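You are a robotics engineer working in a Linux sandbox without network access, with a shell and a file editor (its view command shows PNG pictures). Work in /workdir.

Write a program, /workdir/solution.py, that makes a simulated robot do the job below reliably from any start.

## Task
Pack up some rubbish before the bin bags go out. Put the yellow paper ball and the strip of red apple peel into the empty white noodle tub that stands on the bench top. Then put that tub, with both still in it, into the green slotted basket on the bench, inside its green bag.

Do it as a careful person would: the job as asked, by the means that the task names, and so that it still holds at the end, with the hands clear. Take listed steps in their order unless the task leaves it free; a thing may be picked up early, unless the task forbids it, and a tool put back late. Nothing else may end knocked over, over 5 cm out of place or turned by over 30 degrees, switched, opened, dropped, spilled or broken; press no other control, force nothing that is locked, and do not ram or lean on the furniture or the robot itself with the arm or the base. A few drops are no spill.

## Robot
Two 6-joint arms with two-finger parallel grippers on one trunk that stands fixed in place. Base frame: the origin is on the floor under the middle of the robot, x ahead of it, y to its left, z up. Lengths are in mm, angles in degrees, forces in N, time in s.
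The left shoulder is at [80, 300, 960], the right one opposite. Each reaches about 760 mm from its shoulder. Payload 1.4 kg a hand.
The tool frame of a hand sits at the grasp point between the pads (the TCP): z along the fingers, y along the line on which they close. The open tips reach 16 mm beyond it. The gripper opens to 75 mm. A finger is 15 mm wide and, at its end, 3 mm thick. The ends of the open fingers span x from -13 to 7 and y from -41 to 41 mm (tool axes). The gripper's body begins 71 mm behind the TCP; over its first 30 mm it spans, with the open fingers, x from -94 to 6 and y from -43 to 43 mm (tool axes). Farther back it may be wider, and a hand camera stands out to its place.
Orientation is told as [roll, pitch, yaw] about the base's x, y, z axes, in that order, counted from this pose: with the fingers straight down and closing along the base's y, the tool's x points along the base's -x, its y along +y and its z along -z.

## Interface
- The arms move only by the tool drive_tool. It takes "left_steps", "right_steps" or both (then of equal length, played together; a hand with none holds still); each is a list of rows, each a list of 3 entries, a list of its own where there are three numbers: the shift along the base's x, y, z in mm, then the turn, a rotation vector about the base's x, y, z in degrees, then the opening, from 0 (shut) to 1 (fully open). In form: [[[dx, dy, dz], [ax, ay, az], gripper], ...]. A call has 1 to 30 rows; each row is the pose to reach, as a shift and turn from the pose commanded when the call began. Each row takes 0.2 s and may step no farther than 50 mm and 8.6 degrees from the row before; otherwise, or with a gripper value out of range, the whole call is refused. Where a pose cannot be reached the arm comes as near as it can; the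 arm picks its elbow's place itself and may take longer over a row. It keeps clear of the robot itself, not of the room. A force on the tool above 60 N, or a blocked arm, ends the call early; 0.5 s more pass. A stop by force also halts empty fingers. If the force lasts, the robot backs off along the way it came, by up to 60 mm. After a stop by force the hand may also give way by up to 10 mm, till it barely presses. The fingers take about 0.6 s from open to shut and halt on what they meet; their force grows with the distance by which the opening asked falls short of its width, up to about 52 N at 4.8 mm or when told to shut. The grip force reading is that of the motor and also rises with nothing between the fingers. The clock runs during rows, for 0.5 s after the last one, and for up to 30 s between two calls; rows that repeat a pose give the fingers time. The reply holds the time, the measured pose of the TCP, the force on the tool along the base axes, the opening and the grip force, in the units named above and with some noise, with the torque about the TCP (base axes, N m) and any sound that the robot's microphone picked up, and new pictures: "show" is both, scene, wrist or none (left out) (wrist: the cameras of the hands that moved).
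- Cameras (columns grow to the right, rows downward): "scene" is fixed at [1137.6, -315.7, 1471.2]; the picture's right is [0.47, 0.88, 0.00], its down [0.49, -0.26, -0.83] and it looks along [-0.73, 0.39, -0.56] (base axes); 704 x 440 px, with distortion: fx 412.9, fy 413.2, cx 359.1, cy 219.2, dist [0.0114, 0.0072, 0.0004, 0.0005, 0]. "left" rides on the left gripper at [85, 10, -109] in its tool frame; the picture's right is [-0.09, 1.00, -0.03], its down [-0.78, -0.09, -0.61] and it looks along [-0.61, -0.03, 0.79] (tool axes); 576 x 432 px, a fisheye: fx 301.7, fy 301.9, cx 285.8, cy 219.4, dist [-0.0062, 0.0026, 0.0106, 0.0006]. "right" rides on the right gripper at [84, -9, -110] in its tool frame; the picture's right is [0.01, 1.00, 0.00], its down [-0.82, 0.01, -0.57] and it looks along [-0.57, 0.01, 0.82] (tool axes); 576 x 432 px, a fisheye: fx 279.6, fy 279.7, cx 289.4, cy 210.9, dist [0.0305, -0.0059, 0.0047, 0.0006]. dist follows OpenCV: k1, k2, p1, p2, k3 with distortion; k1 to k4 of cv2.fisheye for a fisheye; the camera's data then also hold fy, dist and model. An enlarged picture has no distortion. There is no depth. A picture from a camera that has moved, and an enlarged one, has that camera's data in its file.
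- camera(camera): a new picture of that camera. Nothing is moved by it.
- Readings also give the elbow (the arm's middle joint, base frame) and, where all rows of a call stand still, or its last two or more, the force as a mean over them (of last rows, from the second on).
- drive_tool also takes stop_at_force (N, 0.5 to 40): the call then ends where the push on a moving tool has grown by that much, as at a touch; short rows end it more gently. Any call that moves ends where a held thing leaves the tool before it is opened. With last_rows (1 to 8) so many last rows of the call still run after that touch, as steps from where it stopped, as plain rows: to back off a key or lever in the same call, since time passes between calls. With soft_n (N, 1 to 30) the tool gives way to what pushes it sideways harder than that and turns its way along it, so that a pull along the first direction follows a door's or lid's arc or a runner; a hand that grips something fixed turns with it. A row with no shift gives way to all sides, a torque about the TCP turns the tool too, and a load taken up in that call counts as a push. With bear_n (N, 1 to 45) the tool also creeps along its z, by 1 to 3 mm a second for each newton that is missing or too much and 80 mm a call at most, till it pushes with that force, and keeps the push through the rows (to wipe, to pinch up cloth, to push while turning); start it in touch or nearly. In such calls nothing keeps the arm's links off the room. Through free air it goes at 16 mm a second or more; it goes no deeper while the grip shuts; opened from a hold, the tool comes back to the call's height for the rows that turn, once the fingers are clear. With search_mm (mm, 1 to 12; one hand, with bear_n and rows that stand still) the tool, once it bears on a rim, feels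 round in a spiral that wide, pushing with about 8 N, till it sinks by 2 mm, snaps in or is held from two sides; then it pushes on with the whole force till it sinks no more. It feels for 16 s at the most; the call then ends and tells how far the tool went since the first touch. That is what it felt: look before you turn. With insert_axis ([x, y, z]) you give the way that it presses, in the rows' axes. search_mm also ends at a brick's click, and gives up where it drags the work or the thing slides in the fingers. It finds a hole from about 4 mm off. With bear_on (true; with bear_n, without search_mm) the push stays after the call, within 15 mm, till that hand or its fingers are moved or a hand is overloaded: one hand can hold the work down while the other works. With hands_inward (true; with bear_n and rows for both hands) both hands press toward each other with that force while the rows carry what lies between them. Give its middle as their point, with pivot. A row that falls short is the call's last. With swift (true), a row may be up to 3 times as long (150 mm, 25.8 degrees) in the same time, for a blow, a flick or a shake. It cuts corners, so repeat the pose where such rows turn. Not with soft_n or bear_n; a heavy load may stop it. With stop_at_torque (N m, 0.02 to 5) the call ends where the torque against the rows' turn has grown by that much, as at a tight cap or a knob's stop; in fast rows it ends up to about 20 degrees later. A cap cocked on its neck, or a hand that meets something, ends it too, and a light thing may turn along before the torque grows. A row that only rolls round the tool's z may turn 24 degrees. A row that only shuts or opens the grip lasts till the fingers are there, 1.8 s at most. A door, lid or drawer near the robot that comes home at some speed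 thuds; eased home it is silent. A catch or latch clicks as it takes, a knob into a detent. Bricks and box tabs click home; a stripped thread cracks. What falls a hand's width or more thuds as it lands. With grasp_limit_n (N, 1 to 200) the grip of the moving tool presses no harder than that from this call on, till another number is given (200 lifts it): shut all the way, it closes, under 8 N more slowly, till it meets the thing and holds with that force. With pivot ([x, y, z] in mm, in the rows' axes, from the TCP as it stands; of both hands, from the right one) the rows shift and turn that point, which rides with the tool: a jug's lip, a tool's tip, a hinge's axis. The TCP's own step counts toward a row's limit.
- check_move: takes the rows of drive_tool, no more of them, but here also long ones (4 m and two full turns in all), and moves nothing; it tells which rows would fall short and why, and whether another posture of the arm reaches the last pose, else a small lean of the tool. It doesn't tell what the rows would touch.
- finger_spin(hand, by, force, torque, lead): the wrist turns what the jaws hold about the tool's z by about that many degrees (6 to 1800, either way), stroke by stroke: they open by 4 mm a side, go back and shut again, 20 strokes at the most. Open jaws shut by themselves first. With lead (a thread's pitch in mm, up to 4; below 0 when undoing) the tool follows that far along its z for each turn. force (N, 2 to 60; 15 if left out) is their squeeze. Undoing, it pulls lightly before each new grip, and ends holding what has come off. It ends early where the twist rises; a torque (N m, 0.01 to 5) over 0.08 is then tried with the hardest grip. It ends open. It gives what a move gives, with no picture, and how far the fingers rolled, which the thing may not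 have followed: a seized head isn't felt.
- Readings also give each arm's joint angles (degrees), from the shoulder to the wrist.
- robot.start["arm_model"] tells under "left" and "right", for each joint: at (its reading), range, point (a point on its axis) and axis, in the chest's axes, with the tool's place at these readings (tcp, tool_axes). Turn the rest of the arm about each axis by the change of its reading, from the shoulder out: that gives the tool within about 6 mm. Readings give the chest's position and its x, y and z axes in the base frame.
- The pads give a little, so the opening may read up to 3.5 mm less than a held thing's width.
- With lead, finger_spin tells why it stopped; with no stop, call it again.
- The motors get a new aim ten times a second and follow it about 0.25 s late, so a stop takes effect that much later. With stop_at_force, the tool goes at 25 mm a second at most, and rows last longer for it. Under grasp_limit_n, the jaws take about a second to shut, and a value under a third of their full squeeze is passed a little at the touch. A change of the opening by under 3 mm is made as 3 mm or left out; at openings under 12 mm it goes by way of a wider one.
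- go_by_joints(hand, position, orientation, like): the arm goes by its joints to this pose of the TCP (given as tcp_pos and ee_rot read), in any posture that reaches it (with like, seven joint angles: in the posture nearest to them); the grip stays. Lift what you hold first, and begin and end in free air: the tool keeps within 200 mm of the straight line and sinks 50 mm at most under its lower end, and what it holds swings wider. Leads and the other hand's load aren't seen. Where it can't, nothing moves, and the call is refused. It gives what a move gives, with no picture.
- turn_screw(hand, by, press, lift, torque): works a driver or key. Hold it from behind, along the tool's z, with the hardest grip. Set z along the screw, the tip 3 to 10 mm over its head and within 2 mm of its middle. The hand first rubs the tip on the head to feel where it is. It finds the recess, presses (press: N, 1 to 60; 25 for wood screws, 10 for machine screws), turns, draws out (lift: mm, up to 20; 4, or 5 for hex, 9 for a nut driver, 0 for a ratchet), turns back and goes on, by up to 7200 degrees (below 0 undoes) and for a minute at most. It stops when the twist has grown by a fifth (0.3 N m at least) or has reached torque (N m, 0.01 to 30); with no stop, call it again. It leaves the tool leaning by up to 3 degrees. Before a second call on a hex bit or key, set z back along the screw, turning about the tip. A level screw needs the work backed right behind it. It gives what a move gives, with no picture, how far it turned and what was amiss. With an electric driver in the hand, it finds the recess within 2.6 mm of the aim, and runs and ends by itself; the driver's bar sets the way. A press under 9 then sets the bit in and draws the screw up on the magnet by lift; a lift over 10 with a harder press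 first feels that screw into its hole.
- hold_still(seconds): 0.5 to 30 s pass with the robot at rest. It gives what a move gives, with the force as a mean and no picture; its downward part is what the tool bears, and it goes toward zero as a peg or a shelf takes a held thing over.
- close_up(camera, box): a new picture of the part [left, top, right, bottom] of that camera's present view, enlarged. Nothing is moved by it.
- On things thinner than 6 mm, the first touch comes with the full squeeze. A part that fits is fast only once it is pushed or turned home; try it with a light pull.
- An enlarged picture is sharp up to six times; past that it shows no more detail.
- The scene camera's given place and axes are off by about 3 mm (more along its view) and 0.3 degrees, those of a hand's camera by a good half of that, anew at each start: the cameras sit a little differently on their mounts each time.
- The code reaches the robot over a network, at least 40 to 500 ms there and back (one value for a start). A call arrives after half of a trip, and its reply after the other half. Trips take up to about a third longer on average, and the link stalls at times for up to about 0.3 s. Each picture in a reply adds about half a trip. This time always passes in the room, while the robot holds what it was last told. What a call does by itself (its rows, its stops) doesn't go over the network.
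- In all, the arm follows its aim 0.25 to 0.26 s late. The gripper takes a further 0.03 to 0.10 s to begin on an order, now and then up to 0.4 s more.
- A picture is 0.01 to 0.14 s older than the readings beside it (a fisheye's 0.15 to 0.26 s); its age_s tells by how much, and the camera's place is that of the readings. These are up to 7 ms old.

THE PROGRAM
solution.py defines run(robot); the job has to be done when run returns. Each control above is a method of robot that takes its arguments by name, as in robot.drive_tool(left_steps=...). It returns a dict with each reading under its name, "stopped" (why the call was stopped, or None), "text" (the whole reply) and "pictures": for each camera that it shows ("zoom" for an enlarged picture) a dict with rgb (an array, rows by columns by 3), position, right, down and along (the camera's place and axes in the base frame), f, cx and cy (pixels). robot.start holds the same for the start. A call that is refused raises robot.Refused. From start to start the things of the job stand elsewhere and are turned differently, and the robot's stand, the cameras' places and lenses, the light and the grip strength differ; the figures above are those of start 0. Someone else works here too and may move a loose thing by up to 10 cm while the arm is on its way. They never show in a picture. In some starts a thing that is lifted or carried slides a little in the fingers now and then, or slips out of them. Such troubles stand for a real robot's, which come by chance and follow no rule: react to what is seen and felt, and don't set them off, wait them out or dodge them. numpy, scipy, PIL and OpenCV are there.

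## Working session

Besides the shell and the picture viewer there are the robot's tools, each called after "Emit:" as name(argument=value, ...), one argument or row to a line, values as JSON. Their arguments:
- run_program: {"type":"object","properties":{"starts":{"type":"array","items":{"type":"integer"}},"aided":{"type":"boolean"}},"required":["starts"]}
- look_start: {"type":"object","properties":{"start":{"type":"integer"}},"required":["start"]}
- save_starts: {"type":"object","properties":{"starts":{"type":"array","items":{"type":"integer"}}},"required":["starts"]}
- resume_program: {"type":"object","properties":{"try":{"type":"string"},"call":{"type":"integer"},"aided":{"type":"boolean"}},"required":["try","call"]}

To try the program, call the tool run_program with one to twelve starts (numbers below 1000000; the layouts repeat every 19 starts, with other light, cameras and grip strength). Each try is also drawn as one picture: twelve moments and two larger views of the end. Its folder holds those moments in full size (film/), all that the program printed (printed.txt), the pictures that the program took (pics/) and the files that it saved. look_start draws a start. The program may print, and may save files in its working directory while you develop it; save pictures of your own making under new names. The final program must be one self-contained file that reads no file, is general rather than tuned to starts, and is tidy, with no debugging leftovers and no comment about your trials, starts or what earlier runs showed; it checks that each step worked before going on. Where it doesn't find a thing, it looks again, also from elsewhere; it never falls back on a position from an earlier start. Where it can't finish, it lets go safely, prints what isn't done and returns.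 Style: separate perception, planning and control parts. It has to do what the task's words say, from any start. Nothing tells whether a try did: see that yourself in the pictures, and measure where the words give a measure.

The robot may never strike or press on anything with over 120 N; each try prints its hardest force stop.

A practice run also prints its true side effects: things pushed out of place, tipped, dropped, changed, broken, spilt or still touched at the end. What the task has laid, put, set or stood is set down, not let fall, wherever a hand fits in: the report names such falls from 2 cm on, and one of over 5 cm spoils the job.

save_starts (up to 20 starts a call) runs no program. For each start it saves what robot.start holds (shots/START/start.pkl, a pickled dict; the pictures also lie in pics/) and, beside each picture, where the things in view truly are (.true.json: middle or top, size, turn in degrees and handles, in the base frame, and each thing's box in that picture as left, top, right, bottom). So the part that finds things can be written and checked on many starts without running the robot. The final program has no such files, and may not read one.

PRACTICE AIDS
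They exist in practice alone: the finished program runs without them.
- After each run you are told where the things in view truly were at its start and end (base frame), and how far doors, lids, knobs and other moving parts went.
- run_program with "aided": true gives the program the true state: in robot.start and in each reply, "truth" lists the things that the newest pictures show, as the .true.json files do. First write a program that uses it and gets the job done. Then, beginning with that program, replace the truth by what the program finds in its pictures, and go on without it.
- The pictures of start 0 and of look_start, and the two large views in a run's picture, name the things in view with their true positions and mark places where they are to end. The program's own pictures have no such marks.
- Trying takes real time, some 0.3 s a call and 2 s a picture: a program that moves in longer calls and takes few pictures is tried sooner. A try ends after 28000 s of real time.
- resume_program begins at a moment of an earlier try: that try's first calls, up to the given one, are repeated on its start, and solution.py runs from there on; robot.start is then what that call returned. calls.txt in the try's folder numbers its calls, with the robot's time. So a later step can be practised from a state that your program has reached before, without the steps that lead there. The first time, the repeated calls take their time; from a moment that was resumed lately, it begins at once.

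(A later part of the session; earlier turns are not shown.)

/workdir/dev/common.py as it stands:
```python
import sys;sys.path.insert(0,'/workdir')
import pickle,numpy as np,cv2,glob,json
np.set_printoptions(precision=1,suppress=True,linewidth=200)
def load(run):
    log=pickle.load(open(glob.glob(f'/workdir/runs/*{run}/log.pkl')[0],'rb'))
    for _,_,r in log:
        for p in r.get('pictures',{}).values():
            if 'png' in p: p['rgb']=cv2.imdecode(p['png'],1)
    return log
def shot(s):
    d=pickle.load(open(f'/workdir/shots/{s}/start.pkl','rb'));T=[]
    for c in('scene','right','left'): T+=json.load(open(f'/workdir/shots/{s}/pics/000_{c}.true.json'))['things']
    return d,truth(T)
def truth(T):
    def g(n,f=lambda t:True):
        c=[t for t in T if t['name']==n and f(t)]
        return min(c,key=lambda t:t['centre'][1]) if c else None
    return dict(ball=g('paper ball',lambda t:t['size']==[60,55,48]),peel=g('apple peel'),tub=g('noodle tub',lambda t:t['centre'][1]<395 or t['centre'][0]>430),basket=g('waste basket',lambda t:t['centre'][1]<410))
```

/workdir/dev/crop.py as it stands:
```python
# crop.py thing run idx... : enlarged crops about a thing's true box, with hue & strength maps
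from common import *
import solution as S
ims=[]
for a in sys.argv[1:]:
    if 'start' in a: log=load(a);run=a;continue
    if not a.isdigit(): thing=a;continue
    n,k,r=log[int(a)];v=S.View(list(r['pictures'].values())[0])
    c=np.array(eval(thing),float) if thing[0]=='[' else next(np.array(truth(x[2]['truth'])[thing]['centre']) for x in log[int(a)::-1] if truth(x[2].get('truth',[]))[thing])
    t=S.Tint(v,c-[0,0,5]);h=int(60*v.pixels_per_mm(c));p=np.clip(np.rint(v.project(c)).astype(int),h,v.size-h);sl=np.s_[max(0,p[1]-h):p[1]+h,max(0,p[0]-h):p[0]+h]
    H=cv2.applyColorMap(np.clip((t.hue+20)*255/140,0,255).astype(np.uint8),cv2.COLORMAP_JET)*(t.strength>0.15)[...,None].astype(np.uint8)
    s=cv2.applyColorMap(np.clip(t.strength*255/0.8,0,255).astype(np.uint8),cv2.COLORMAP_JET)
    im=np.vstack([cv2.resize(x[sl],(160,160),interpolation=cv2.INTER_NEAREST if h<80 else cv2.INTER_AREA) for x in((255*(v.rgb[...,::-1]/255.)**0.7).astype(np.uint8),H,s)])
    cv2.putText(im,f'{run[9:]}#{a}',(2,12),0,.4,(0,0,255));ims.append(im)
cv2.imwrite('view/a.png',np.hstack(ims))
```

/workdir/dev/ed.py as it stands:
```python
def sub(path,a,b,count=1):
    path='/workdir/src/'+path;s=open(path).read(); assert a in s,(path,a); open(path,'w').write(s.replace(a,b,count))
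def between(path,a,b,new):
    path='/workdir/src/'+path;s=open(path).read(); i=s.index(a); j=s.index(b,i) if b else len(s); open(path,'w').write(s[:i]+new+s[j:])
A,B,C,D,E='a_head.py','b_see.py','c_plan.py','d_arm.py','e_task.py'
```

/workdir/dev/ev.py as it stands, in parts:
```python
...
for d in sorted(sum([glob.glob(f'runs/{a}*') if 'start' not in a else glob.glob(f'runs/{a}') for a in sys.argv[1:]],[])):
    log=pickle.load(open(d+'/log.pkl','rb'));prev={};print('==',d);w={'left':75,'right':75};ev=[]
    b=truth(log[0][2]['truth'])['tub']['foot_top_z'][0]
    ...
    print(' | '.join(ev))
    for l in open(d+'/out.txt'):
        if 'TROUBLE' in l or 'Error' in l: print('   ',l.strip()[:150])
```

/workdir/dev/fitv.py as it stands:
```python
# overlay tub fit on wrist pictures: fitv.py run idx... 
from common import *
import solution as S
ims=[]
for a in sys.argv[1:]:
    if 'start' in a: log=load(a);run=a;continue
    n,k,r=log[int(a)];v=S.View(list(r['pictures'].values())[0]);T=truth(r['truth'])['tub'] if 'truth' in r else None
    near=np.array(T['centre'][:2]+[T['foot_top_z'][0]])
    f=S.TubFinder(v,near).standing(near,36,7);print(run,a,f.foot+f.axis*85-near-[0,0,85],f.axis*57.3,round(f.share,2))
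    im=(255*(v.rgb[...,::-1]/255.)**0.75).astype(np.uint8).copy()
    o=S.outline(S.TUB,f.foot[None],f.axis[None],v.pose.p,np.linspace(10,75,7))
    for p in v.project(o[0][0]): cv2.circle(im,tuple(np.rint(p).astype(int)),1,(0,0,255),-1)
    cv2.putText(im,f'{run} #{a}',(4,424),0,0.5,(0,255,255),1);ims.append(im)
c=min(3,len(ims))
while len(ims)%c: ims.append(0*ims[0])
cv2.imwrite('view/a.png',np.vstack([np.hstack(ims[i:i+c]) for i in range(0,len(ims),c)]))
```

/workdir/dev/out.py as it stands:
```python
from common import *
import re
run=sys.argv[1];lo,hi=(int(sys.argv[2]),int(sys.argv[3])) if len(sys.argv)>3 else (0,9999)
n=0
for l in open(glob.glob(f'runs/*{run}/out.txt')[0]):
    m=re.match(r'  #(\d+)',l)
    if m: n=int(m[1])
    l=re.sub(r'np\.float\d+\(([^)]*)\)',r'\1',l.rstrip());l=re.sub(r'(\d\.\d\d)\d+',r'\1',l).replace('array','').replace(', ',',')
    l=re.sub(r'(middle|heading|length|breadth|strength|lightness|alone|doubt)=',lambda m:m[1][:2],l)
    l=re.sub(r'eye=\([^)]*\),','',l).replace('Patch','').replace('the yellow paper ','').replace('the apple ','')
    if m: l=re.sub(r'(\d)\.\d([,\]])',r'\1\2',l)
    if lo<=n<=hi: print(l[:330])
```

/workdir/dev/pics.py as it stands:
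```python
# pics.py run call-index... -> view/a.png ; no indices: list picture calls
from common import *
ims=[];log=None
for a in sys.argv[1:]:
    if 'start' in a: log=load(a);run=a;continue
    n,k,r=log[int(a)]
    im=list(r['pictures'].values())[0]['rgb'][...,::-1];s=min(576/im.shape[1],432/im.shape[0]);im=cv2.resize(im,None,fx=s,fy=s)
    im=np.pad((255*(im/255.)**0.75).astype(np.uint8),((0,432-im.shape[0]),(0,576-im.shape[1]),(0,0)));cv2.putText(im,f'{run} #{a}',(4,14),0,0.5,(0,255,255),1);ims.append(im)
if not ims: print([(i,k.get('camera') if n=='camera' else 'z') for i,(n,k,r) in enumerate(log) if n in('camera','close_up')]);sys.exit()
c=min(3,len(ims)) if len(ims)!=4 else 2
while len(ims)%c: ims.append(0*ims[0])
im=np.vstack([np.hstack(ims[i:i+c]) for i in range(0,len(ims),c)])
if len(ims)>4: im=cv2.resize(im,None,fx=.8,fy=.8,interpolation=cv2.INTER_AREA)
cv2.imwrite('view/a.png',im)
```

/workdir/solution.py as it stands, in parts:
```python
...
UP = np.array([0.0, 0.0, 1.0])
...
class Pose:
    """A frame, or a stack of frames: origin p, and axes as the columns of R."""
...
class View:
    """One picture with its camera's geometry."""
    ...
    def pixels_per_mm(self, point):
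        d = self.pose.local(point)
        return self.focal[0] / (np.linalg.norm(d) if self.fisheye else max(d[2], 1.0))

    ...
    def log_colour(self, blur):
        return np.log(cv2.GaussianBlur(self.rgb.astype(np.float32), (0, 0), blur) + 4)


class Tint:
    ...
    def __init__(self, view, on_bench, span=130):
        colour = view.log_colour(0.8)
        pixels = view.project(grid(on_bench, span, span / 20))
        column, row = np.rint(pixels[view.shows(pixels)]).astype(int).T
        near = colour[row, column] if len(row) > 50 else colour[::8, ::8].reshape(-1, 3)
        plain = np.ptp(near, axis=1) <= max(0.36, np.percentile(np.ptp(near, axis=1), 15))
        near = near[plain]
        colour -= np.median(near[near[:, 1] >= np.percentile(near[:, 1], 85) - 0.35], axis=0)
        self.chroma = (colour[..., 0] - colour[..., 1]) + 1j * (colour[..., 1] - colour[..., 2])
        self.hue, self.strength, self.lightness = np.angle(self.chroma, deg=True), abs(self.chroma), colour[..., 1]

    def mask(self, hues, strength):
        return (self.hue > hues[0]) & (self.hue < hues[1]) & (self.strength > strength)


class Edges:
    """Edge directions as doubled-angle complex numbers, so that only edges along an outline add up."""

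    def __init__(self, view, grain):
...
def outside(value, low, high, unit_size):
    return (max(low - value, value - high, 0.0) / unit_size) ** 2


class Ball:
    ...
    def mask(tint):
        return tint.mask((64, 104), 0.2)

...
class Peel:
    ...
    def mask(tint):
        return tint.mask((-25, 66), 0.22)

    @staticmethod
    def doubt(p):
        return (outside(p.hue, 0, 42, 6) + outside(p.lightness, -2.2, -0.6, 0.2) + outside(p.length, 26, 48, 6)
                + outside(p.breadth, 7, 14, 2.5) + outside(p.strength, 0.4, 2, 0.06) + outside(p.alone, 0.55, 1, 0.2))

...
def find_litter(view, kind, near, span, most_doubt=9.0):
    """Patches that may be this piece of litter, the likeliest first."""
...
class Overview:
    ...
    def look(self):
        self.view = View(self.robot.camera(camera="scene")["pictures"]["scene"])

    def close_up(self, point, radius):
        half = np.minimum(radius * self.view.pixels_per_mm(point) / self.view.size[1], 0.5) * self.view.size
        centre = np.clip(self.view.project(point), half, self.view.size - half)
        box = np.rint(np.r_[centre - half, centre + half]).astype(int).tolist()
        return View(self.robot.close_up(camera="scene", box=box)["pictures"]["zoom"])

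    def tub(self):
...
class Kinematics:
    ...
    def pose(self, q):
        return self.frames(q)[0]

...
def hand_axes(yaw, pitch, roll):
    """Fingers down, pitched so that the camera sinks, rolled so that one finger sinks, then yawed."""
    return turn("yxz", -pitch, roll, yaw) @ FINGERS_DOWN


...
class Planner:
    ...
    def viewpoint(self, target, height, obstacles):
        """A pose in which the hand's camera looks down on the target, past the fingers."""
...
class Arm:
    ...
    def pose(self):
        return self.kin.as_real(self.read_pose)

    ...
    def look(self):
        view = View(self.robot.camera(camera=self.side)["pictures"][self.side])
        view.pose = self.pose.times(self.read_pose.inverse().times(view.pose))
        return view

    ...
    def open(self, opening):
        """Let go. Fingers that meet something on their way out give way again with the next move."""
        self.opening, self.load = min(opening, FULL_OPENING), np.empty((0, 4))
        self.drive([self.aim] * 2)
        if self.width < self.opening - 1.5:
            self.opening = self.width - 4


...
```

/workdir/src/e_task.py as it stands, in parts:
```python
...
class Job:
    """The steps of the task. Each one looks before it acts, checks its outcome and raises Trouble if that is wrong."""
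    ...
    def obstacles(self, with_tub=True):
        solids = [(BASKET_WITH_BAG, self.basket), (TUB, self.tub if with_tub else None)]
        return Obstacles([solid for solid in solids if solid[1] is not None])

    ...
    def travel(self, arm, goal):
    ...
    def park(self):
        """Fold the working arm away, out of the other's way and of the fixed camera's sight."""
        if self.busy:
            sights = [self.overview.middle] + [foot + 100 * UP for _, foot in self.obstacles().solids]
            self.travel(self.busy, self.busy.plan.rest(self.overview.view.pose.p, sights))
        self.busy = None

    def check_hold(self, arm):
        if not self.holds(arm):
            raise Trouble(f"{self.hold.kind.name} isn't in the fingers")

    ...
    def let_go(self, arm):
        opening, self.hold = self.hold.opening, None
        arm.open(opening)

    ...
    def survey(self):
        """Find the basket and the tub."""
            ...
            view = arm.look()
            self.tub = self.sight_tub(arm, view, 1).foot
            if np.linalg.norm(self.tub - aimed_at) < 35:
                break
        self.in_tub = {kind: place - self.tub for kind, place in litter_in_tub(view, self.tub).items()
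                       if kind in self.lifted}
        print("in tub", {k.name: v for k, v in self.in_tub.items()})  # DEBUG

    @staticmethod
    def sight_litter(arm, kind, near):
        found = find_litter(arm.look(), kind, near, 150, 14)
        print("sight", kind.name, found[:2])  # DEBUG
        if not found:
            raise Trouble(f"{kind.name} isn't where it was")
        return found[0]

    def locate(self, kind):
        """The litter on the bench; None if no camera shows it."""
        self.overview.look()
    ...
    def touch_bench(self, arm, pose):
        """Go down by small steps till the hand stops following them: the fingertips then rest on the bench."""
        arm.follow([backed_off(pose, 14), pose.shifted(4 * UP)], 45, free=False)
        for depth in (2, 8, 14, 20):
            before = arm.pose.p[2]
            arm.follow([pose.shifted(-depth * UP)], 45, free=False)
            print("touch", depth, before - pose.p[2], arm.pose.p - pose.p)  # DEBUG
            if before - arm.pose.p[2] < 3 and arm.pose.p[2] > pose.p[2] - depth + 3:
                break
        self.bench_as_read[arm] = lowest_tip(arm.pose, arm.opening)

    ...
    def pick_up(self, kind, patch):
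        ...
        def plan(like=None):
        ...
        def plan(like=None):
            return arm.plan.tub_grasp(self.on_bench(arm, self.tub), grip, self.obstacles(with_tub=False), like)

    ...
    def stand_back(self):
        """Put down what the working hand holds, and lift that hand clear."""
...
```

View /workdir/view/a.png

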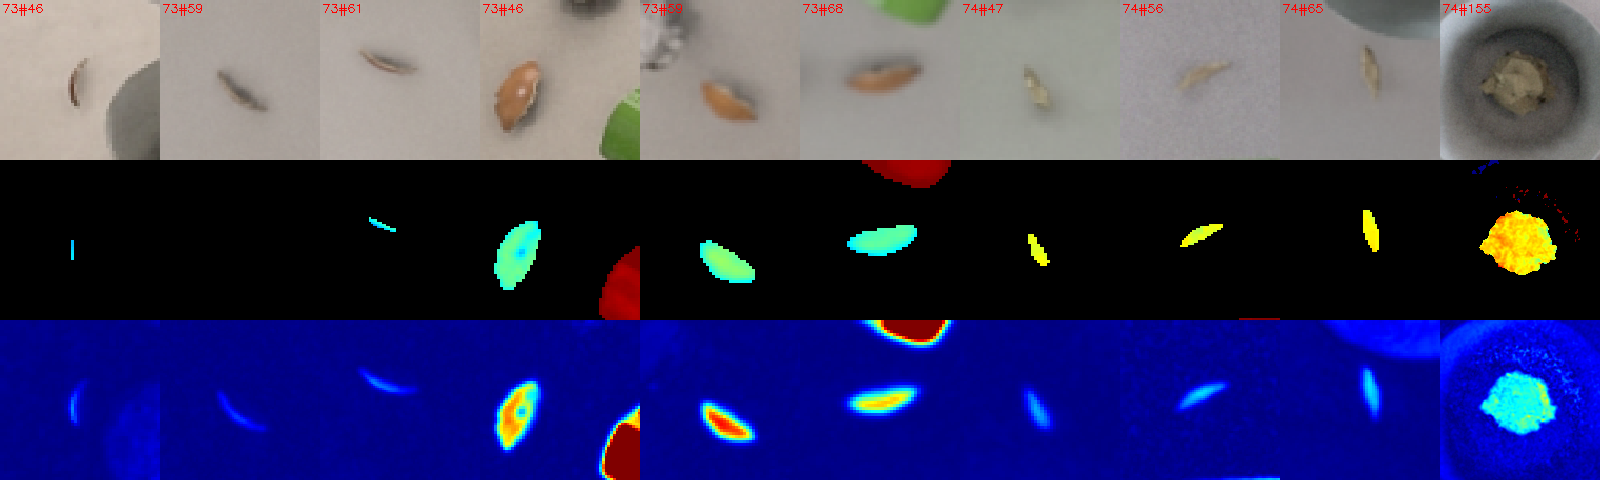

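```bash
cd /workdir/dev && python - <<'X'
from ed import *
sub(B,'''        return tint.mask((-25, 66), 0.22)
''','''        return tint.mask((-25, 88), 0.12) & tint.crests(16)
''')
between(B,'''        return (outside(p.hue, 0, 42, 6)''','''    @staticmethod
    def moved(before, after):
        return Ball''','''        """It lies red side up, cream side up or on its edge; orange peel is broader, and brighter than red."""
        red = outside(p.hue, 0, 42, 6) + outside(p.lightness, -2.2, -0.6, 0.2) + outside(p.breadth, 3, 14, 1.5)
        cream = outside(p.hue, 58, 80, 4) + outside(p.strength, 0.18, 0.42, 0.04) + outside(p.breadth, 3, 14, 1.5)
        edge = outside(p.hue, 0, 80, 4) + outside(p.breadth, 2, 8, 1.5)
        return min(red, 1 + cream, 2 + edge) + outside(p.length, 26, 48, 5) + outside(p.alone, 0.55, 1, 0.2)

''')
sub(B,'''        colour = view.log_colour(0.8)
        pixels''','''        colour, self.scale = view.log_colour(0.8), view.pixels_per_mm(on_bench)
        pixels''')
sub(B,'''        return (self.hue > hues[0]) & (self.hue < hues[1]) & (self.strength > strength)
''','''        return (self.hue > hues[0]) & (self.hue < hues[1]) & (self.strength > strength)

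    def crests(self, width):
        """Pixels with a good part of the strongest colour about them: this keeps blur from widening a thing."""
        return self.strength > 0.35 * cv2.dilate(self.strength, np.ones((int(width * self.scale) | 1,) * 2))
''')
sub(E,'''arm.pose.p[2] > pose.p[2] - depth + 3''','''arm.pose.p[2] > pose.p[2] - depth + 6''')
sub(E,'''(2, 8, 14, 20)''','''(2, 8, 14, 20, 26)''')
X
cd ..; cat > src/x_drop.py <<'X'


def run(robot):
    job = Job(robot); job.left.open(0.0); job.stand_back(); job.survey()
    rnd = np.random.default_rng(int(abs(job.tub[0]) * 100))
    def true_peel():
        r = robot.camera(camera="scene"); job.overview.view = View(r["pictures"]["scene"])
        return next((t for t in r["truth"] if t["name"] == "apple peel"), None)
    for i in range(7):
        try:
            job.stand_back(); job.park()
            t = true_peel(); print("TRUE", t and (t["centre"], t["tilt"]))
            if t is None: break
            c = np.array(t["centre"], float); near = np.r_[c[:2], job.overview.bench + 7]
            f = find_litter(job.overview.close_up(c + rnd.uniform(-50, 50, 3) * [1, 1, 0], 130), Peel, near, 40, 100)
            print("ZOOM", f[:1])
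            arm = job.right
            job.travel(arm, arm.plan.viewpoint(near + rnd.uniform(-50, 50, 3) * [1, 1, 0], 320, job.obstacles()).pose); arm.look()
            arm = job.pick_up(Peel, f[0]); print("PICKED", arm.width, arm.reading["right_grip_force"])
            for _ in range(100):
                spot = np.r_[rnd.uniform(480, 600), rnd.uniform(-220, -60), job.overview.bench]
                if np.linalg.norm(spot - job.tub) > 150: break
            job.travel(arm, Pose(spot + [-60, 60, 170], hand_axes(40, 20, 15))); job.check_hold(arm)
            job.travel(arm, Pose(spot + rnd.uniform(60, 100) * UP, hand_axes(rnd.uniform(-20, 80), 20, rnd.uniform(-25, 25)))); job.check_hold(arm)
            print("CARRIED"); job.let_go(arm); arm.open(40)
        except (Trouble, IndexError) as e:
            print("TROUBLE", e)
X
cat src/[a-d]_*.py src/e_task.py src/x_drop.py src/x_log.py > solution.py; python -c "import solution"
```

```text
(no output)
```

Emit:
run_program(
  starts=[74,80,81,82],
  aided=true,
)

```text
start 74: the program ran to its end; ended at 246 s after 140 calls; force stops 0; side effects: none; picture: runs/012_start74/film.png
truly, at the start (base frame, mm): paper ball middle [635.0, -83.0, 783.0], turned -6.0 degrees; noodle tub middle [444.0, 82.0, 802.0], turned 122.0 degrees; apple peel middle [557.0, -191.0, 764.0], turned 60.0 degrees; waste basket middle [519.0, 284.0, 864.0], turned 45.0 degrees; green basket's bag middle [517.0, 284.0, 898.0]; green basket's bag drawstring middle [519.0, 293.0, 900.0]; black bin's bag middle [328.0, 512.0, 904.0]; black waste bin middle [325.0, 516.0, 879.0], turned 45.0 degrees; black bin's bag drawstring middle [329.0, 514.0, 928.0]; waste basket middle [609.0, 546.0, 864.0], turned 45.0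 degrees; outer folded bag strip middle [676.0, 130.0, 771.0], its own corners [[559.0, 97.0, 759.0], [644.0, 12.0, 759.0], [719.0, 89.0, 760.0], [634.0, 173.0, 760.0]], 37% lying open; bin bag roll middle [690.0, 144.0, 778.0], turned -45.0 degrees; inner folded bag strip middle [690.0, 144.0, 775.0], its own corners [[635.0, 173.0, 760.0], [720.0, 89.0, 760.0], [735.0, 104.0, 760.0], [650.0, 188.0, 760.0]], 15% lying open
truly, at the end (base frame, mm): paper ball middle [635.0, -83.0, 783.0], turned -6.0 degrees; noodle tub middle [444.0, 82.0, 802.0], turned 122.0 degrees; apple peel middle [572.0, -131.0, 764.0], turned 90.0 degrees; waste basket middle [519.0, 284.0, 864.0], turned 45.0 degrees; paper ball middle [754.0, -34.0, 780.0], turned -22.0 degrees; black bin's bag drawstring middle [329.0, 514.0, 928.0]; black bin's bag middle [328.0, 512.0, 904.0]; outer folded bag strip middle [676.0, 130.0, 771.0], its own corners [[559.0, 97.0, 759.0], [644.0, 12.0, 759.0], [719.0, 89.0, 760.0], [634.0, 173.0, 760.0]], 37% lying open; green basket's bag drawstring middle [519.0, 293.0, 899.0]; bin bag roll middle [690.0, 144.0, 778.0], turned -45.0 degrees; inner folded bag strip middle [690.0, 144.0, 775.0], its own corners [[635.0, 173.0, 760.0], [720.0, 89.0, 760.0], [735.0, 104.0, 760.0], [650.0, 188.0, 760.0]], 15% lying open; green basket's bag middle [517.0, 285.0, 898.0]; black waste bin middle [325.0, 516.0, 879.0], turned 45.0 degrees; orange peel middle [817.0, 68.0, 766.0], turned 78.0 degrees; sponge middle [747.0, 223.0, 775.0]; paper ball middle [982.0, -243.0, 778.0], turned 25.0 degrees

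start 80: the program ran to its end; ended at 109 s after 55 calls; force stops 0; side effects: peel on the floor; picture: runs/012_start80/film.png
truly, at the start (base frame, mm): paper ball middle [627.0, 28.0, 790.0], turned -177.0 degrees; noodle tub middle [406.0, 191.0, 809.0], turned -147.0 degrees; apple peel middle [468.0, -16.0, 772.0], turned 168.0 degrees; waste basket middle [529.0, 376.0, 872.0], turned 46.0 degrees; green basket's bag middle [528.0, 377.0, 905.0]; green basket's bag drawstring middle [529.0, 385.0, 906.0]; black bin's bag middle [335.0, 601.0, 912.0]; black waste bin middle [333.0, 605.0, 886.0], turned 46.0 degrees; black bin's bag drawstring middle [336.0, 604.0, 935.0]; outer folded bag strip middle [689.0, 224.0, 778.0], its own corners [[572.0, 189.0, 767.0], [659.0, 106.0, 767.0], [733.0, 184.0, 767.0], [646.0, 267.0, 767.0]], 37% lying open; bin bag roll middle [703.0, 239.0, 785.0], turned -44.0 degrees; inner folded bag strip middle [702.0, 239.0, 783.0], its own corners [[647.0, 267.0, 767.0], [733.0, 184.0, 767.0], [748.0, 199.0, 768.0], [661.0, 282.0, 768.0]], 15% lying open
truly, at the end (base frame, mm): paper ball middle [627.0, 28.0, 790.0], turned -177.0 degrees; noodle tub middle [406.0, 191.0, 809.0], turned -147.0 degrees; apple peel middle [604.0, -164.0, 11.0], turned -163.0 degrees; waste basket middle [529.0, 376.0, 872.0], turned 46.0 degrees; paper ball middle [769.0, 62.0, 787.0], turned -21.0 degrees; green basket's bag middle [528.0, 377.0, 905.0]; green basket's bag drawstring middle [529.0, 385.0, 906.0]; black bin's bag drawstring middle [336.0, 604.0, 935.0]; outer folded bag strip middle [689.0, 224.0, 778.0], its own corners [[572.0, 189.0, 767.0], [659.0, 106.0, 767.0], [733.0, 184.0, 767.0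], [646.0, 267.0, 767.0]], 37% lying open; black bin's bag middle [335.0, 601.0, 912.0]; bin bag roll middle [703.0, 239.0, 785.0], turned -44.0 degrees; inner folded bag strip middle [702.0, 239.0, 783.0], its own corners [[647.0, 267.0, 767.0], [733.0, 184.0, 767.0], [748.0, 199.0, 768.0], [661.0, 282.0, 768.0]], 15% lying open; black waste bin middle [333.0, 605.0, 886.0], turned 46.0 degrees; orange peel middle [826.0, 174.0, 773.0], turned 23.0 degrees

start 81: the program ran to its end; ended at 235 s after 133 calls; force stops 0; side effects: none; picture: runs/012_start81/film.png
truly, at the start (base frame, mm): paper ball middle [574.0, -15.0, 789.0], turned 139.0 degrees; noodle tub middle [403.0, 118.0, 807.0], turned -176.0 degrees; apple peel middle [469.0, 5.0, 770.0], turned -69.0 degrees; waste basket middle [510.0, 340.0, 870.0], turned 42.0 degrees; green basket's bag middle [509.0, 341.0, 903.0]; green basket's bag drawstring middle [511.0, 350.0, 904.0]; black bin's bag middle [334.0, 580.0, 910.0]; black waste bin middle [332.0, 584.0, 885.0], turned 42.0 degrees; black bin's bag drawstring middle [335.0, 583.0, 934.0]; outer folded bag strip middle [658.0, 177.0, 777.0], its own corners [[539.0, 151.0, 765.0], [619.0, 62.0, 765.0], [698.0, 133.0, 765.0], [618.0, 222.0, 765.0]], 37% lying open; bin bag roll middle [673.0, 190.0, 784.0], turned -48.0 degrees; inner folded bag strip middle [672.0, 190.0, 781.0], its own corners [[619.0, 223.0, 765.0], [699.0, 134.0, 765.0], [715.0, 148.0, 766.0], [635.0, 237.0, 766.0]], 15% lying open; waste basket middle [617.0, 596.0, 870.0], turned 42.0 degrees
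truly, at the end (base frame, mm): paper ball middle [574.0, -15.0, 789.0], turned 139.0 degrees; noodle tub middle [403.0, 118.0, 807.0], turned -176.0 degrees; apple peel middle [650.0, -49.0, 769.0], turned -7.0 degrees; waste basket middle [510.0, 340.0, 870.0], turned 42.0 degrees; paper ball middle [726.0, 9.0, 787.0], turned -26.0 degrees; orange peel middle [774.0, 106.0, 771.0], turned 46.0 degrees; outer folded bag strip middle [658.0, 177.0, 777.0], its own corners [[539.0, 151.0, 765.0], [619.0, 62.0, 765.0], [698.0, 133.0, 765.0], [618.0, 222.0, 765.0]], 37% lying open; inner folded bag strip middle [672.0, 190.0, 781.0], its own corners [[619.0, 223.0, 765.0], [699.0, 134.0, 765.0], [715.0, 148.0, 766.0], [635.0, 237.0, 766.0]], 15% lying open; bin bag roll middle [673.0, 190.0, 784.0], turned -48.0 degrees; green basket's bag middle [509.0, 341.0, 903.0]; green basket's bag drawstring middle [510.0, 350.0, 904.0]; black bin's bag drawstring middle [335.0, 583.0, 934.0]; paper ball middle [940.0, -214.0, 786.0], turned 21.0 degrees; black bin's bag middle [334.0, 580.0, 910.0]; black waste bin middle [332.0, 584.0, 885.0], turned 42.0 degrees; paper cup middle [885.0, 194.0, 825.0], turned 43.0 degrees

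start 82: the program ran to its end; ended at 222 s after 107 calls; force stops 0; side effects: none; picture: runs/012_start82/film.png
truly, at the start (base frame, mm): paper ball middle [670.0, -171.0, 791.0], turned 0.0 degrees; noodle tub middle [494.0, 68.0, 810.0], turned 87.0 degrees; apple peel middle [612.0, -99.0, 772.0], turned -32.0 degrees; waste basket middle [585.0, 315.0, 872.0], turned 43.0 degrees; black bin's bag middle [403.0, 550.0, 912.0]; black waste bin middle [400.0, 555.0, 887.0], turned 43.0 degrees; black bin's bag drawstring middle [403.0, 553.0, 936.0]; green basket's bag middle [584.0, 316.0, 906.0]; green basket's bag drawstring middle [585.0, 325.0, 908.0]
truly, at the end (base frame, mm): paper ball middle [670.0, -171.0, 791.0], turned 0.0 degrees; noodle tub middle [494.0, 68.0, 810.0], turned 87.0 degrees; apple peel middle [473.0, -121.0, 771.0], turned -171.0 degrees; waste basket middle [585.0, 315.0, 872.0], turned 43.0 degrees; black bin's bag drawstring middle [403.0, 553.0, 936.0]; black bin's bag middle [403.0, 550.0, 912.0]; paper ball middle [810.0, -10.0, 787.0], turned -24.0 degrees; black waste bin middle [400.0, 555.0, 887.0], turned 43.0 degrees; green basket's bag drawstring middle [585.0, 325.0, 908.0]; green basket's bag middle [584.0, 316.0, 906.0]; outer folded bag strip middle [737.0, 156.0, 779.0], its own corners [[619.0, 127.0, 767.0], [701.0, 40.0, 767.0], [779.0, 114.0, 768.0], [696.0, 201.0, 768.0]], 37% lying open; bin bag roll middle [752.0, 170.0, 786.0], turned -47.0 degrees; inner folded bag strip middle [751.0, 170.0, 783.0], its own corners [[697.0, 201.0, 767.0], [779.0, 114.0, 768.0], [795.0, 129.0, 768.0], [713.0, 216.0, 768.0]], 15% lying open
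```

```bash
cd /workdir && cat > dev/drop.py <<'X'
from common import *
import re
for d in sorted(glob.glob(f'runs/{sys.argv[1]}*')):
    print('==',d);s='';log=pickle.load(open(d+'/log.pkl','rb'))
    for l in open(d+'/out.txt'):
        m=re.match(r'  #(\d+) .* w(\S+) g(\S+)',l)
        if m: n=int(m[1]);w=m[2];g=m[3]
        l=re.sub(r'np\.float\d+\(([^)]*)\)',r'\1',l.rstrip())
        if l.startswith('TRUE'): print(s);s=f'#{n} tilt '+l.split()[-1]
        if l.startswith('ZOOM') or l.startswith('sight the'): s+=' d'+''.join(re.findall(r'doubt=(\d+\.\d)',l)[:1] or ['NONE'])
        if l.startswith('touch'): s+=' T'
        if l.startswith('in tool'): it=l[8:]
        if l.startswith('grasp'): gn=re.findall(r'\[[^\]]*\]',l)[1]
        if l.startswith('PICKED'): s+=f' {gn} {it} #{n} w{w} g{g}'
        if l.startswith('CARRIED'): s+=f' OK w{w}'
        if l.startswith('TROUBLE'): s+=f' #{n} '+l[8:90]
    print(s)
X
python dev/drop.py 012; python dev/ev.py 012_start80
```

```text
== runs/012_start74

#3 tilt 0) d0.0 d0.0 d9.0 T d0.0 [45.2  8.8 -0.9] [ 0.9 -2.8  9.9] #19 w9.7 g11.5 OK w9.7
#25 tilt 167) d1.0 d1.0 d1.0 T T d1.0 [-9.8 10.6  0.2] [-2.  -0.  10.5] #39 w10.6 g7.6 OK w10.6
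#45 tilt 56) d0.0 d0.0 d0.0 T T d0.0 [-28.3   7.6   0.3] [-0.6 -0.9 10. ] #59 w8.7 g20.6 OK w8.7
#65 tilt 47) d0.0 d0.0 d0.0 T T d0.5 #78 the apple peel isn't in the fingers
#82 tilt 47) d0.0 d0.0 d0.0 T T d1.4 [ 3.5 17.  -0.2] [ 5.  -0.2  9.4] #96 w8.5 g34.3 OK w8.5
#102 tilt 56) d2.4 d0.0 d0.0 T T d0.0 [24.4  5.  -0. ] [-0.9 -1.2  9.7] #116 w8.7 g10.2 OK w8.7
#122 tilt 47) d0.0 d0.0 d0.0 T T d0.0 [ 4.9  7.2 -0. ] [1.2 0.1 9.8] #136 w9.2 g12.3 OK w9.2
== runs/012_start80

#3 tilt 0) d0.0 d0.0 d6.7 T T d0.0 [-43.7   6.3   0.2] [-0.9  0.8  9.9] #20 w13.8 g12.0 OK w13.8
#26 tilt 46) dNONE #29 list index out of range
#31 tilt 46) dNONE #34 list index out of range
#36 tilt 46) dNONE #39 list index out of range
#41 tilt 46) dNONE #44 list index out of range
#46 tilt 46) dNONE #49 list index out of range
#51 tilt 46) dNONE #54 list index out of range
== runs/012_start81

#3 tilt 0) d0.0 d0.0 d0.0 T T d0.0 [-107.9    3.4    1.3] [2.8 0.6 9.8] #21 w10.9 g10.2 OK w10.9
#27 tilt 55) d1.1 d0.0 d2.0 T T d3.6 [22.8  5.  -0. ] [-2.4 -0.2  9.7] #41 w8.8 g21.8 OK w8.8
#47 tilt 47) d0.0 d0.0 d0.0 T T T d1.2 #61 the apple peel isn't in the fingers
#65 tilt 47) d0.0 d0.0 d0.0 T T d2.3 [ 2.9 22.2 -0.4] [ 3.1  1.7 10. ] #79 w6.5 g38.9 OK w6.5
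#85 tilt 55) d1.7 d0.0 d8.1 T T d0.0 [43.7  5.   0. ] [-1.4  0.5  9.7] #99 w8.5 g26.5 OK w8.5
#105 tilt 47) d0.0 d0.0 d0.0 T T d1.2 #118 the right arm was stopped: stopped in row 2 (right hand): the held thing left the 
#120 tilt 47) d0.0 d0.0 d9.0 T T d1.5 #133 the right arm was stopped: stopped in row 1 (right hand): the held thing left the 
== runs/012_start82

#3 tilt 0) d0.1 d0.0 d0.0 T T d2.5 T T d1.1 [-45.6  25.3   5.7] [ 1.4 -1.  12.9] #25 w7.4 g9.9 OK w7.4
#31 tilt 166) d1.0 d1.0 d1.8 T T d1.3 [-14.   16.4   0.7] [-1.5  0.3 11.2] #45 w11.6 g7.6 OK w11.4
#51 tilt 47) d0.0 d0.0 d5.7 T T d0.0 [12.9  8.8 -0.2] [-1.4  0.4 10.2] #65 w10.4 g9.4 OK w10.4
#71 tilt 47) d1.6 d0.0 dNONE #78 the apple peel isn't where it was
#81 tilt 47) d2.2 dNONE #86 the apple peel isn't where it was
#89 tilt 47) d2.7 d0.0 dNONE #96 the apple peel isn't where it was
#99 tilt 47) d2.0 d0.0 dNONE #106 the apple peel isn't where it was
== runs/012_start80
#19w14 peel[-1,-10,0]h6t0 | #23w20 peel[88,39,-812]h-755t46
    TROUBLE list index out of range
    TROUBLE list index out of range
    TROUBLE list index out of range
    TROUBLE list index out of range
    TROUBLE list index out of range
    TROUBLE list index out of range
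```

```bash
cd /workdir && python dev/ev.py 012_start74 012_start81 | cut -c1-1500; python dev/out.py 012_start74 74 81; python dev/out.py 012_start81 114 119;  python dev/crop.py peel 012_start82 77 79 87 97 107 012_start74 13 77 012_start81 60 116 128
```

```text
== runs/012_start74
#18w10 peel[-5,4,-1]h4t59 | #22w16 peel[-3,-24,-56]h5t167 | #42w17 peel[15,-9,-39]h4t56 | #58w9 peel[2,4,0]h4t59 | #62w15 peel[0,-3,-47]h4t47 | #78w0 peel[9,7,0]h4t47 | #95w9 peel[-1,3,2]h6t72 | #99w14 peel[-41,38,-65]h4t56 | #115w9 peel[-4,5,0]h4t59 | #119w15 peel[19,-24,-43]h4t47 | #135w10 peel[-1,4,1]h5t54 | #139w16 peel[-11,34,-42]h5t166
    TROUBLE the apple peel isn't in the fingers
== runs/012_start81
#20w11 peel[-7,-2,0]h5t39 | #24w17 peel[-25,11,-49]h3t55 | #44w15 peel[14,-16,-55]h4t47 | #61w0 peel[10,-2,0]h4t47 | #82w13 peel[-1,-2,-51]h3t55 | #98w8 peel[-5,7,1]h4t56 | #102w14 peel[1,2,-46]h4t47 | #118w0 peel[12,-2,0]h4t47 | #133w0 peel[36,61,0]h4t47
    TROUBLE the apple peel isn't in the fingers
    TROUBLE the right arm was stopped: stopped in row 2 (right hand): the held thing left the tool; the commanded pose is now the measured one
    TROUBLE the right arm was stopped: stopped in row 1 (right hand): the held thing left the tool; the commanded pose is now the measured one
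  #74 t129.8 r n7 d[7,4,-36] p[556,-127,777] r[0,-13,13] F[-4,-2,1] w39.8 g0.2
  #75 t131.0 r n3 d[2,-1,6] p[557,-128,777] r[0,-14,13] F[6,2,1] w39.8 g0.0
touch 2 1.58 [-1.9 -1.   2.1]
  #76 t132.4 r n4 d[-6,-1,-21] p[557,-128,776] r[0,-14,12] F[5,1,6] w39.6 g0.1
touch 8 2.08 [-2.1 -1.4  0.9]
sight peel [(mi([ 560.4,-128.3, 765.4]),he-168.58,le22.20,br6.44,hue=17.68,st0.65,li-1.32,al0.83,do0.57)]
in tool [-1.8  0.1 11. ]
  #78 t135.9 r n2 d[0,0,0] p[563,-122,782] r[1,-16,12] F[-6,-1,6] w0.0 g21.5
TROUBLE peel isn't in the fingers
  #79 t138.1 r n8 d[0,0,0] p[563,-122,782] r[1,-16,12] F[-5,-1,5] w0.0 g21.4
  #80 t139.3 r n2 d[0,0,0] p[563,-123,782] r[1,-16,12] F[-6,-1,5] w6.0 g0.4
  #81 t141.7 r n9 d[11,4,158] p[563,-124,903] r[1,-22,12] F[0,-0,-2] w6.0 g0.0
  #114 t201.5 r n7 d[10,1,-38] p[585,-111,784] r[3,-21,-19] F[-5,-1,0] w37.4 g0.0
  #115 t202.7 r n3 d[0,1,2] p[586,-111,781] r[3,-21,-19] F[0,0,1] w37.4 g0.1
touch 2 3.64 [0.6 0.6 0. ]
  #116 t203.8 r n3 d[-1,-1,-10] p[586,-111,781] r[3,-21,-19] F[6,3,5] w37.4 g0.2
touch 8 0.04 [ 0.7 -0.3 -0.2]
sight peel [(mi([ 586.4,-109.5, 770.7]),he160.89,le20.37,br7.13,hue=21.14,st0.72,li-1.62,al0.83,do1.26)]
in tool [ 1.7  1.3 11.8]
  #118 t207.1 r n2 d[0,0,0] p[591,-110,787] r[4,-22,-19] F[0,0,2] w0.0 g11.0 stopped in row 2 (right hand): the held thing left the tool; the commanded pose is now the measured one
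TROUBLE the right arm was stopped: stopped in row 2 (right hand): the held thing left the tool; the commanded pose is now the measured one
  #119 t209.4 r n9 d[-1,-0,130] p[587,-111,910] r[8,-26,-20] F[11,4,2] w0.0 g11.2Traceback (most recent call last):
  File "/workdir/dev/crop.py", line 8, in <module>
    n,k,r=log[int(a)];v=S.View(list(r['pictures'].values())[0])
                               ~~~~~~~~~~~~~~~~~~~~~~~~~~~~^^^
IndexError: list index out of range
```

View /workdir/view/a.png

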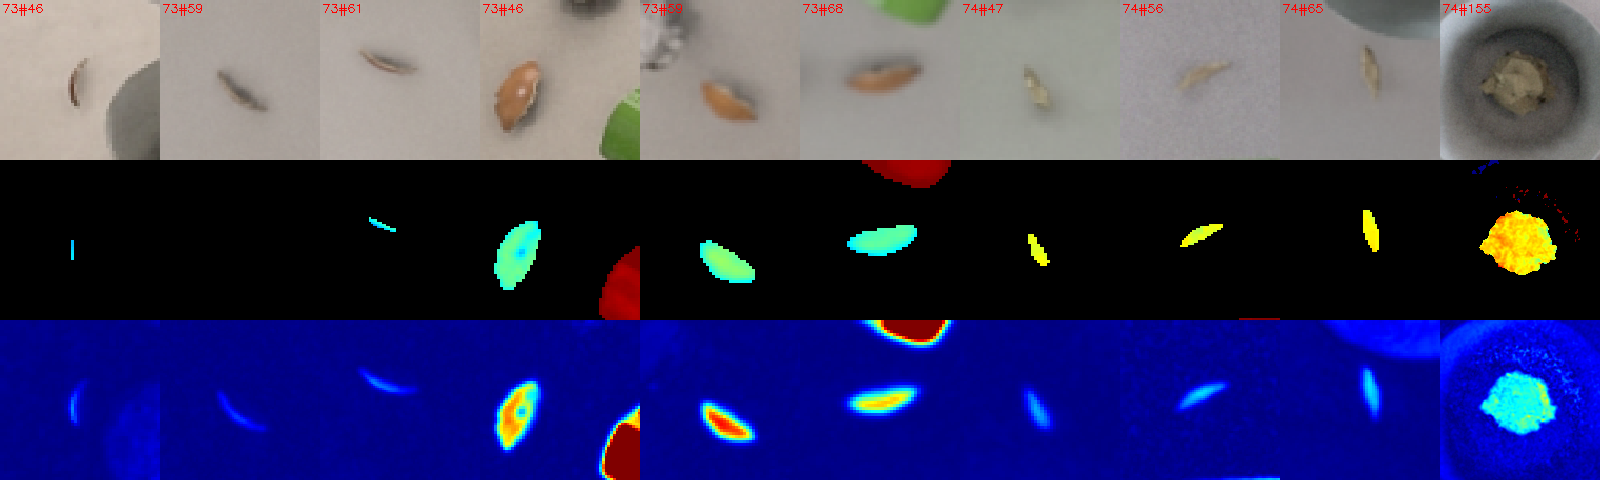

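```bash
cd /workdir && sed -i 's/^    n,k,r=log\[int(a)\];v=S.View/    a=next(i for i in range(int(a),len(log)) if log[i][2].get("pictures"))\n    n,k,r=log[int(a)];v=S.View/' dev/crop.py dev/fitv.py && sed -i 's/^    n,k,r=log\[int(a)\]$/    a=next(i for i in range(int(a),len(log)) if log[i][2].get("pictures"));n,k,r=log[a]/' dev/pics.py && rm view/a.png; python dev/crop.py peel 012_start82 76 78 86 96 106 012_start74 13 77 012_start81 59 116 128
```

```text
(no output)
```

View /workdir/view/a.png

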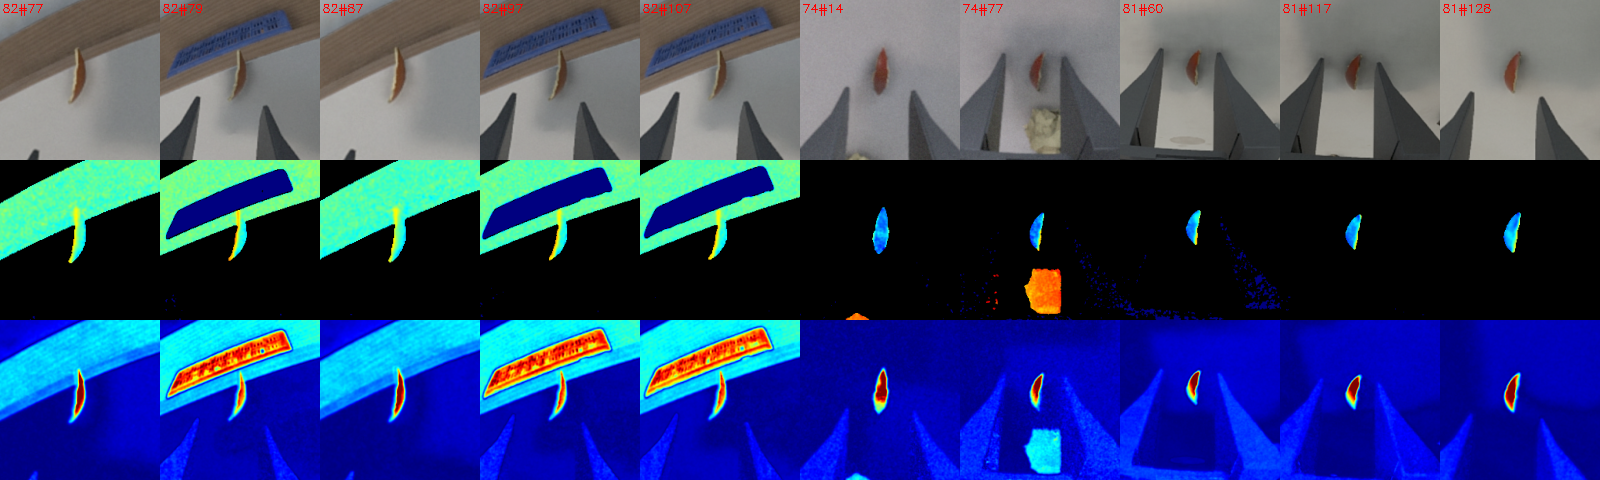

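```bash
cd /workdir && python dev/out.py 012_start74 13 14 | grep sight; python dev/out.py 012_start81 127 128 | grep sight; cat dev/lit1.py; nproc; free -g | head -2
```

```text
sight peel [(mi([ 554.7,-194.5, 759.3]),he57.41,le32.48,br9.14,hue=17.41,st0.63,li-1.17,al0.91,do9.09e-06)]
sight peel [(mi([ 603.4,-114.8, 769.9]),he163.05,le26.29,br8.06,hue=23.49,st0.68,li-1.22,al0.95,do9.05e-05)]
from common import *
import solution as S,time
F={}
def rec(tag,kind,v,near,span,tr,id,yaw=None):
    c=S.find_litter(v,kind,near,span,40)
    ray=S.unit(np.array(tr)-v.pose.p)
    good=[p for p in c if np.linalg.norm(np.cross(p.middle-tr,ray))<30]
    bad=[p for p in c if not any(p is g for g in good)]
    if not good: print('MISS',tag,id)
    else:
        p=good[0];F.setdefault(tag,[]).append([p.doubt,p.length,p.breadth,p.hue,100*p.strength,100*p.lightness,100*p.alone,np.linalg.norm(p.middle-tr),0 if yaw is None else (p.heading-yaw+90)%180-90])
    if bad and bad[0].doubt<14: p=bad[0];print('false',tag,id,p.middle,np.array([p.doubt,p.length,p.breadth,p.hue,100*p.strength,100*p.lightness,100*p.alone]),round(good[0].doubt,1) if good else None)
for s in range(60):
    d,T=shot(s);v=S.View(d['pictures']['scene']);b=T['tub']['foot_top_z'][0];tr=np.array(T['tub']['centre'][:2]+[b])
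    for k,K in(('ball',S.Ball),('peel',S.Peel)): rec('scene '+k,K,v,tr+[0,0,K.middle_height],480,T[k]['centre'],s,T[k]['yaw'])
for d in sorted(glob.glob('runs/00[45]*')):
    log=load(d[5:]);T=truth(log[0][2]['truth']);Z=[S.View(r['pictures']['zoom']) for n,k,r in log if n=='close_up'];W=[S.View(r['pictures']['right']) for n,k,r in log if n=='camera' and k['camera']=='right']
    for k,K,z,ws in(('ball',S.Ball,2,(0,1,2)),('peel',S.Peel,3,(7,8,9))):
        c=np.array(T[k]['centre']);rec('zoom '+k,K,Z[z],c,100,c,d,T[k]['yaw'])
        for w in ws: rec('wrist '+k,K,W[w],c,170,c,(d,w),T[k]['yaw'])
    b=T['tub']['foot_top_z'][0];tr=np.array(T['tub']['centre'][:2]+[b]);bt=np.array(T['basket']['centre'][:2]+[b])
print('doubt len br hue str light alone err head')
for k,v in F.items(): print(k,np.percentile(v,[0,50,100],axis=0).round().astype(int).tolist())
2
               total        used        free      shared  buff/cache   available
Mem:               3           0           3           0           0           3
```

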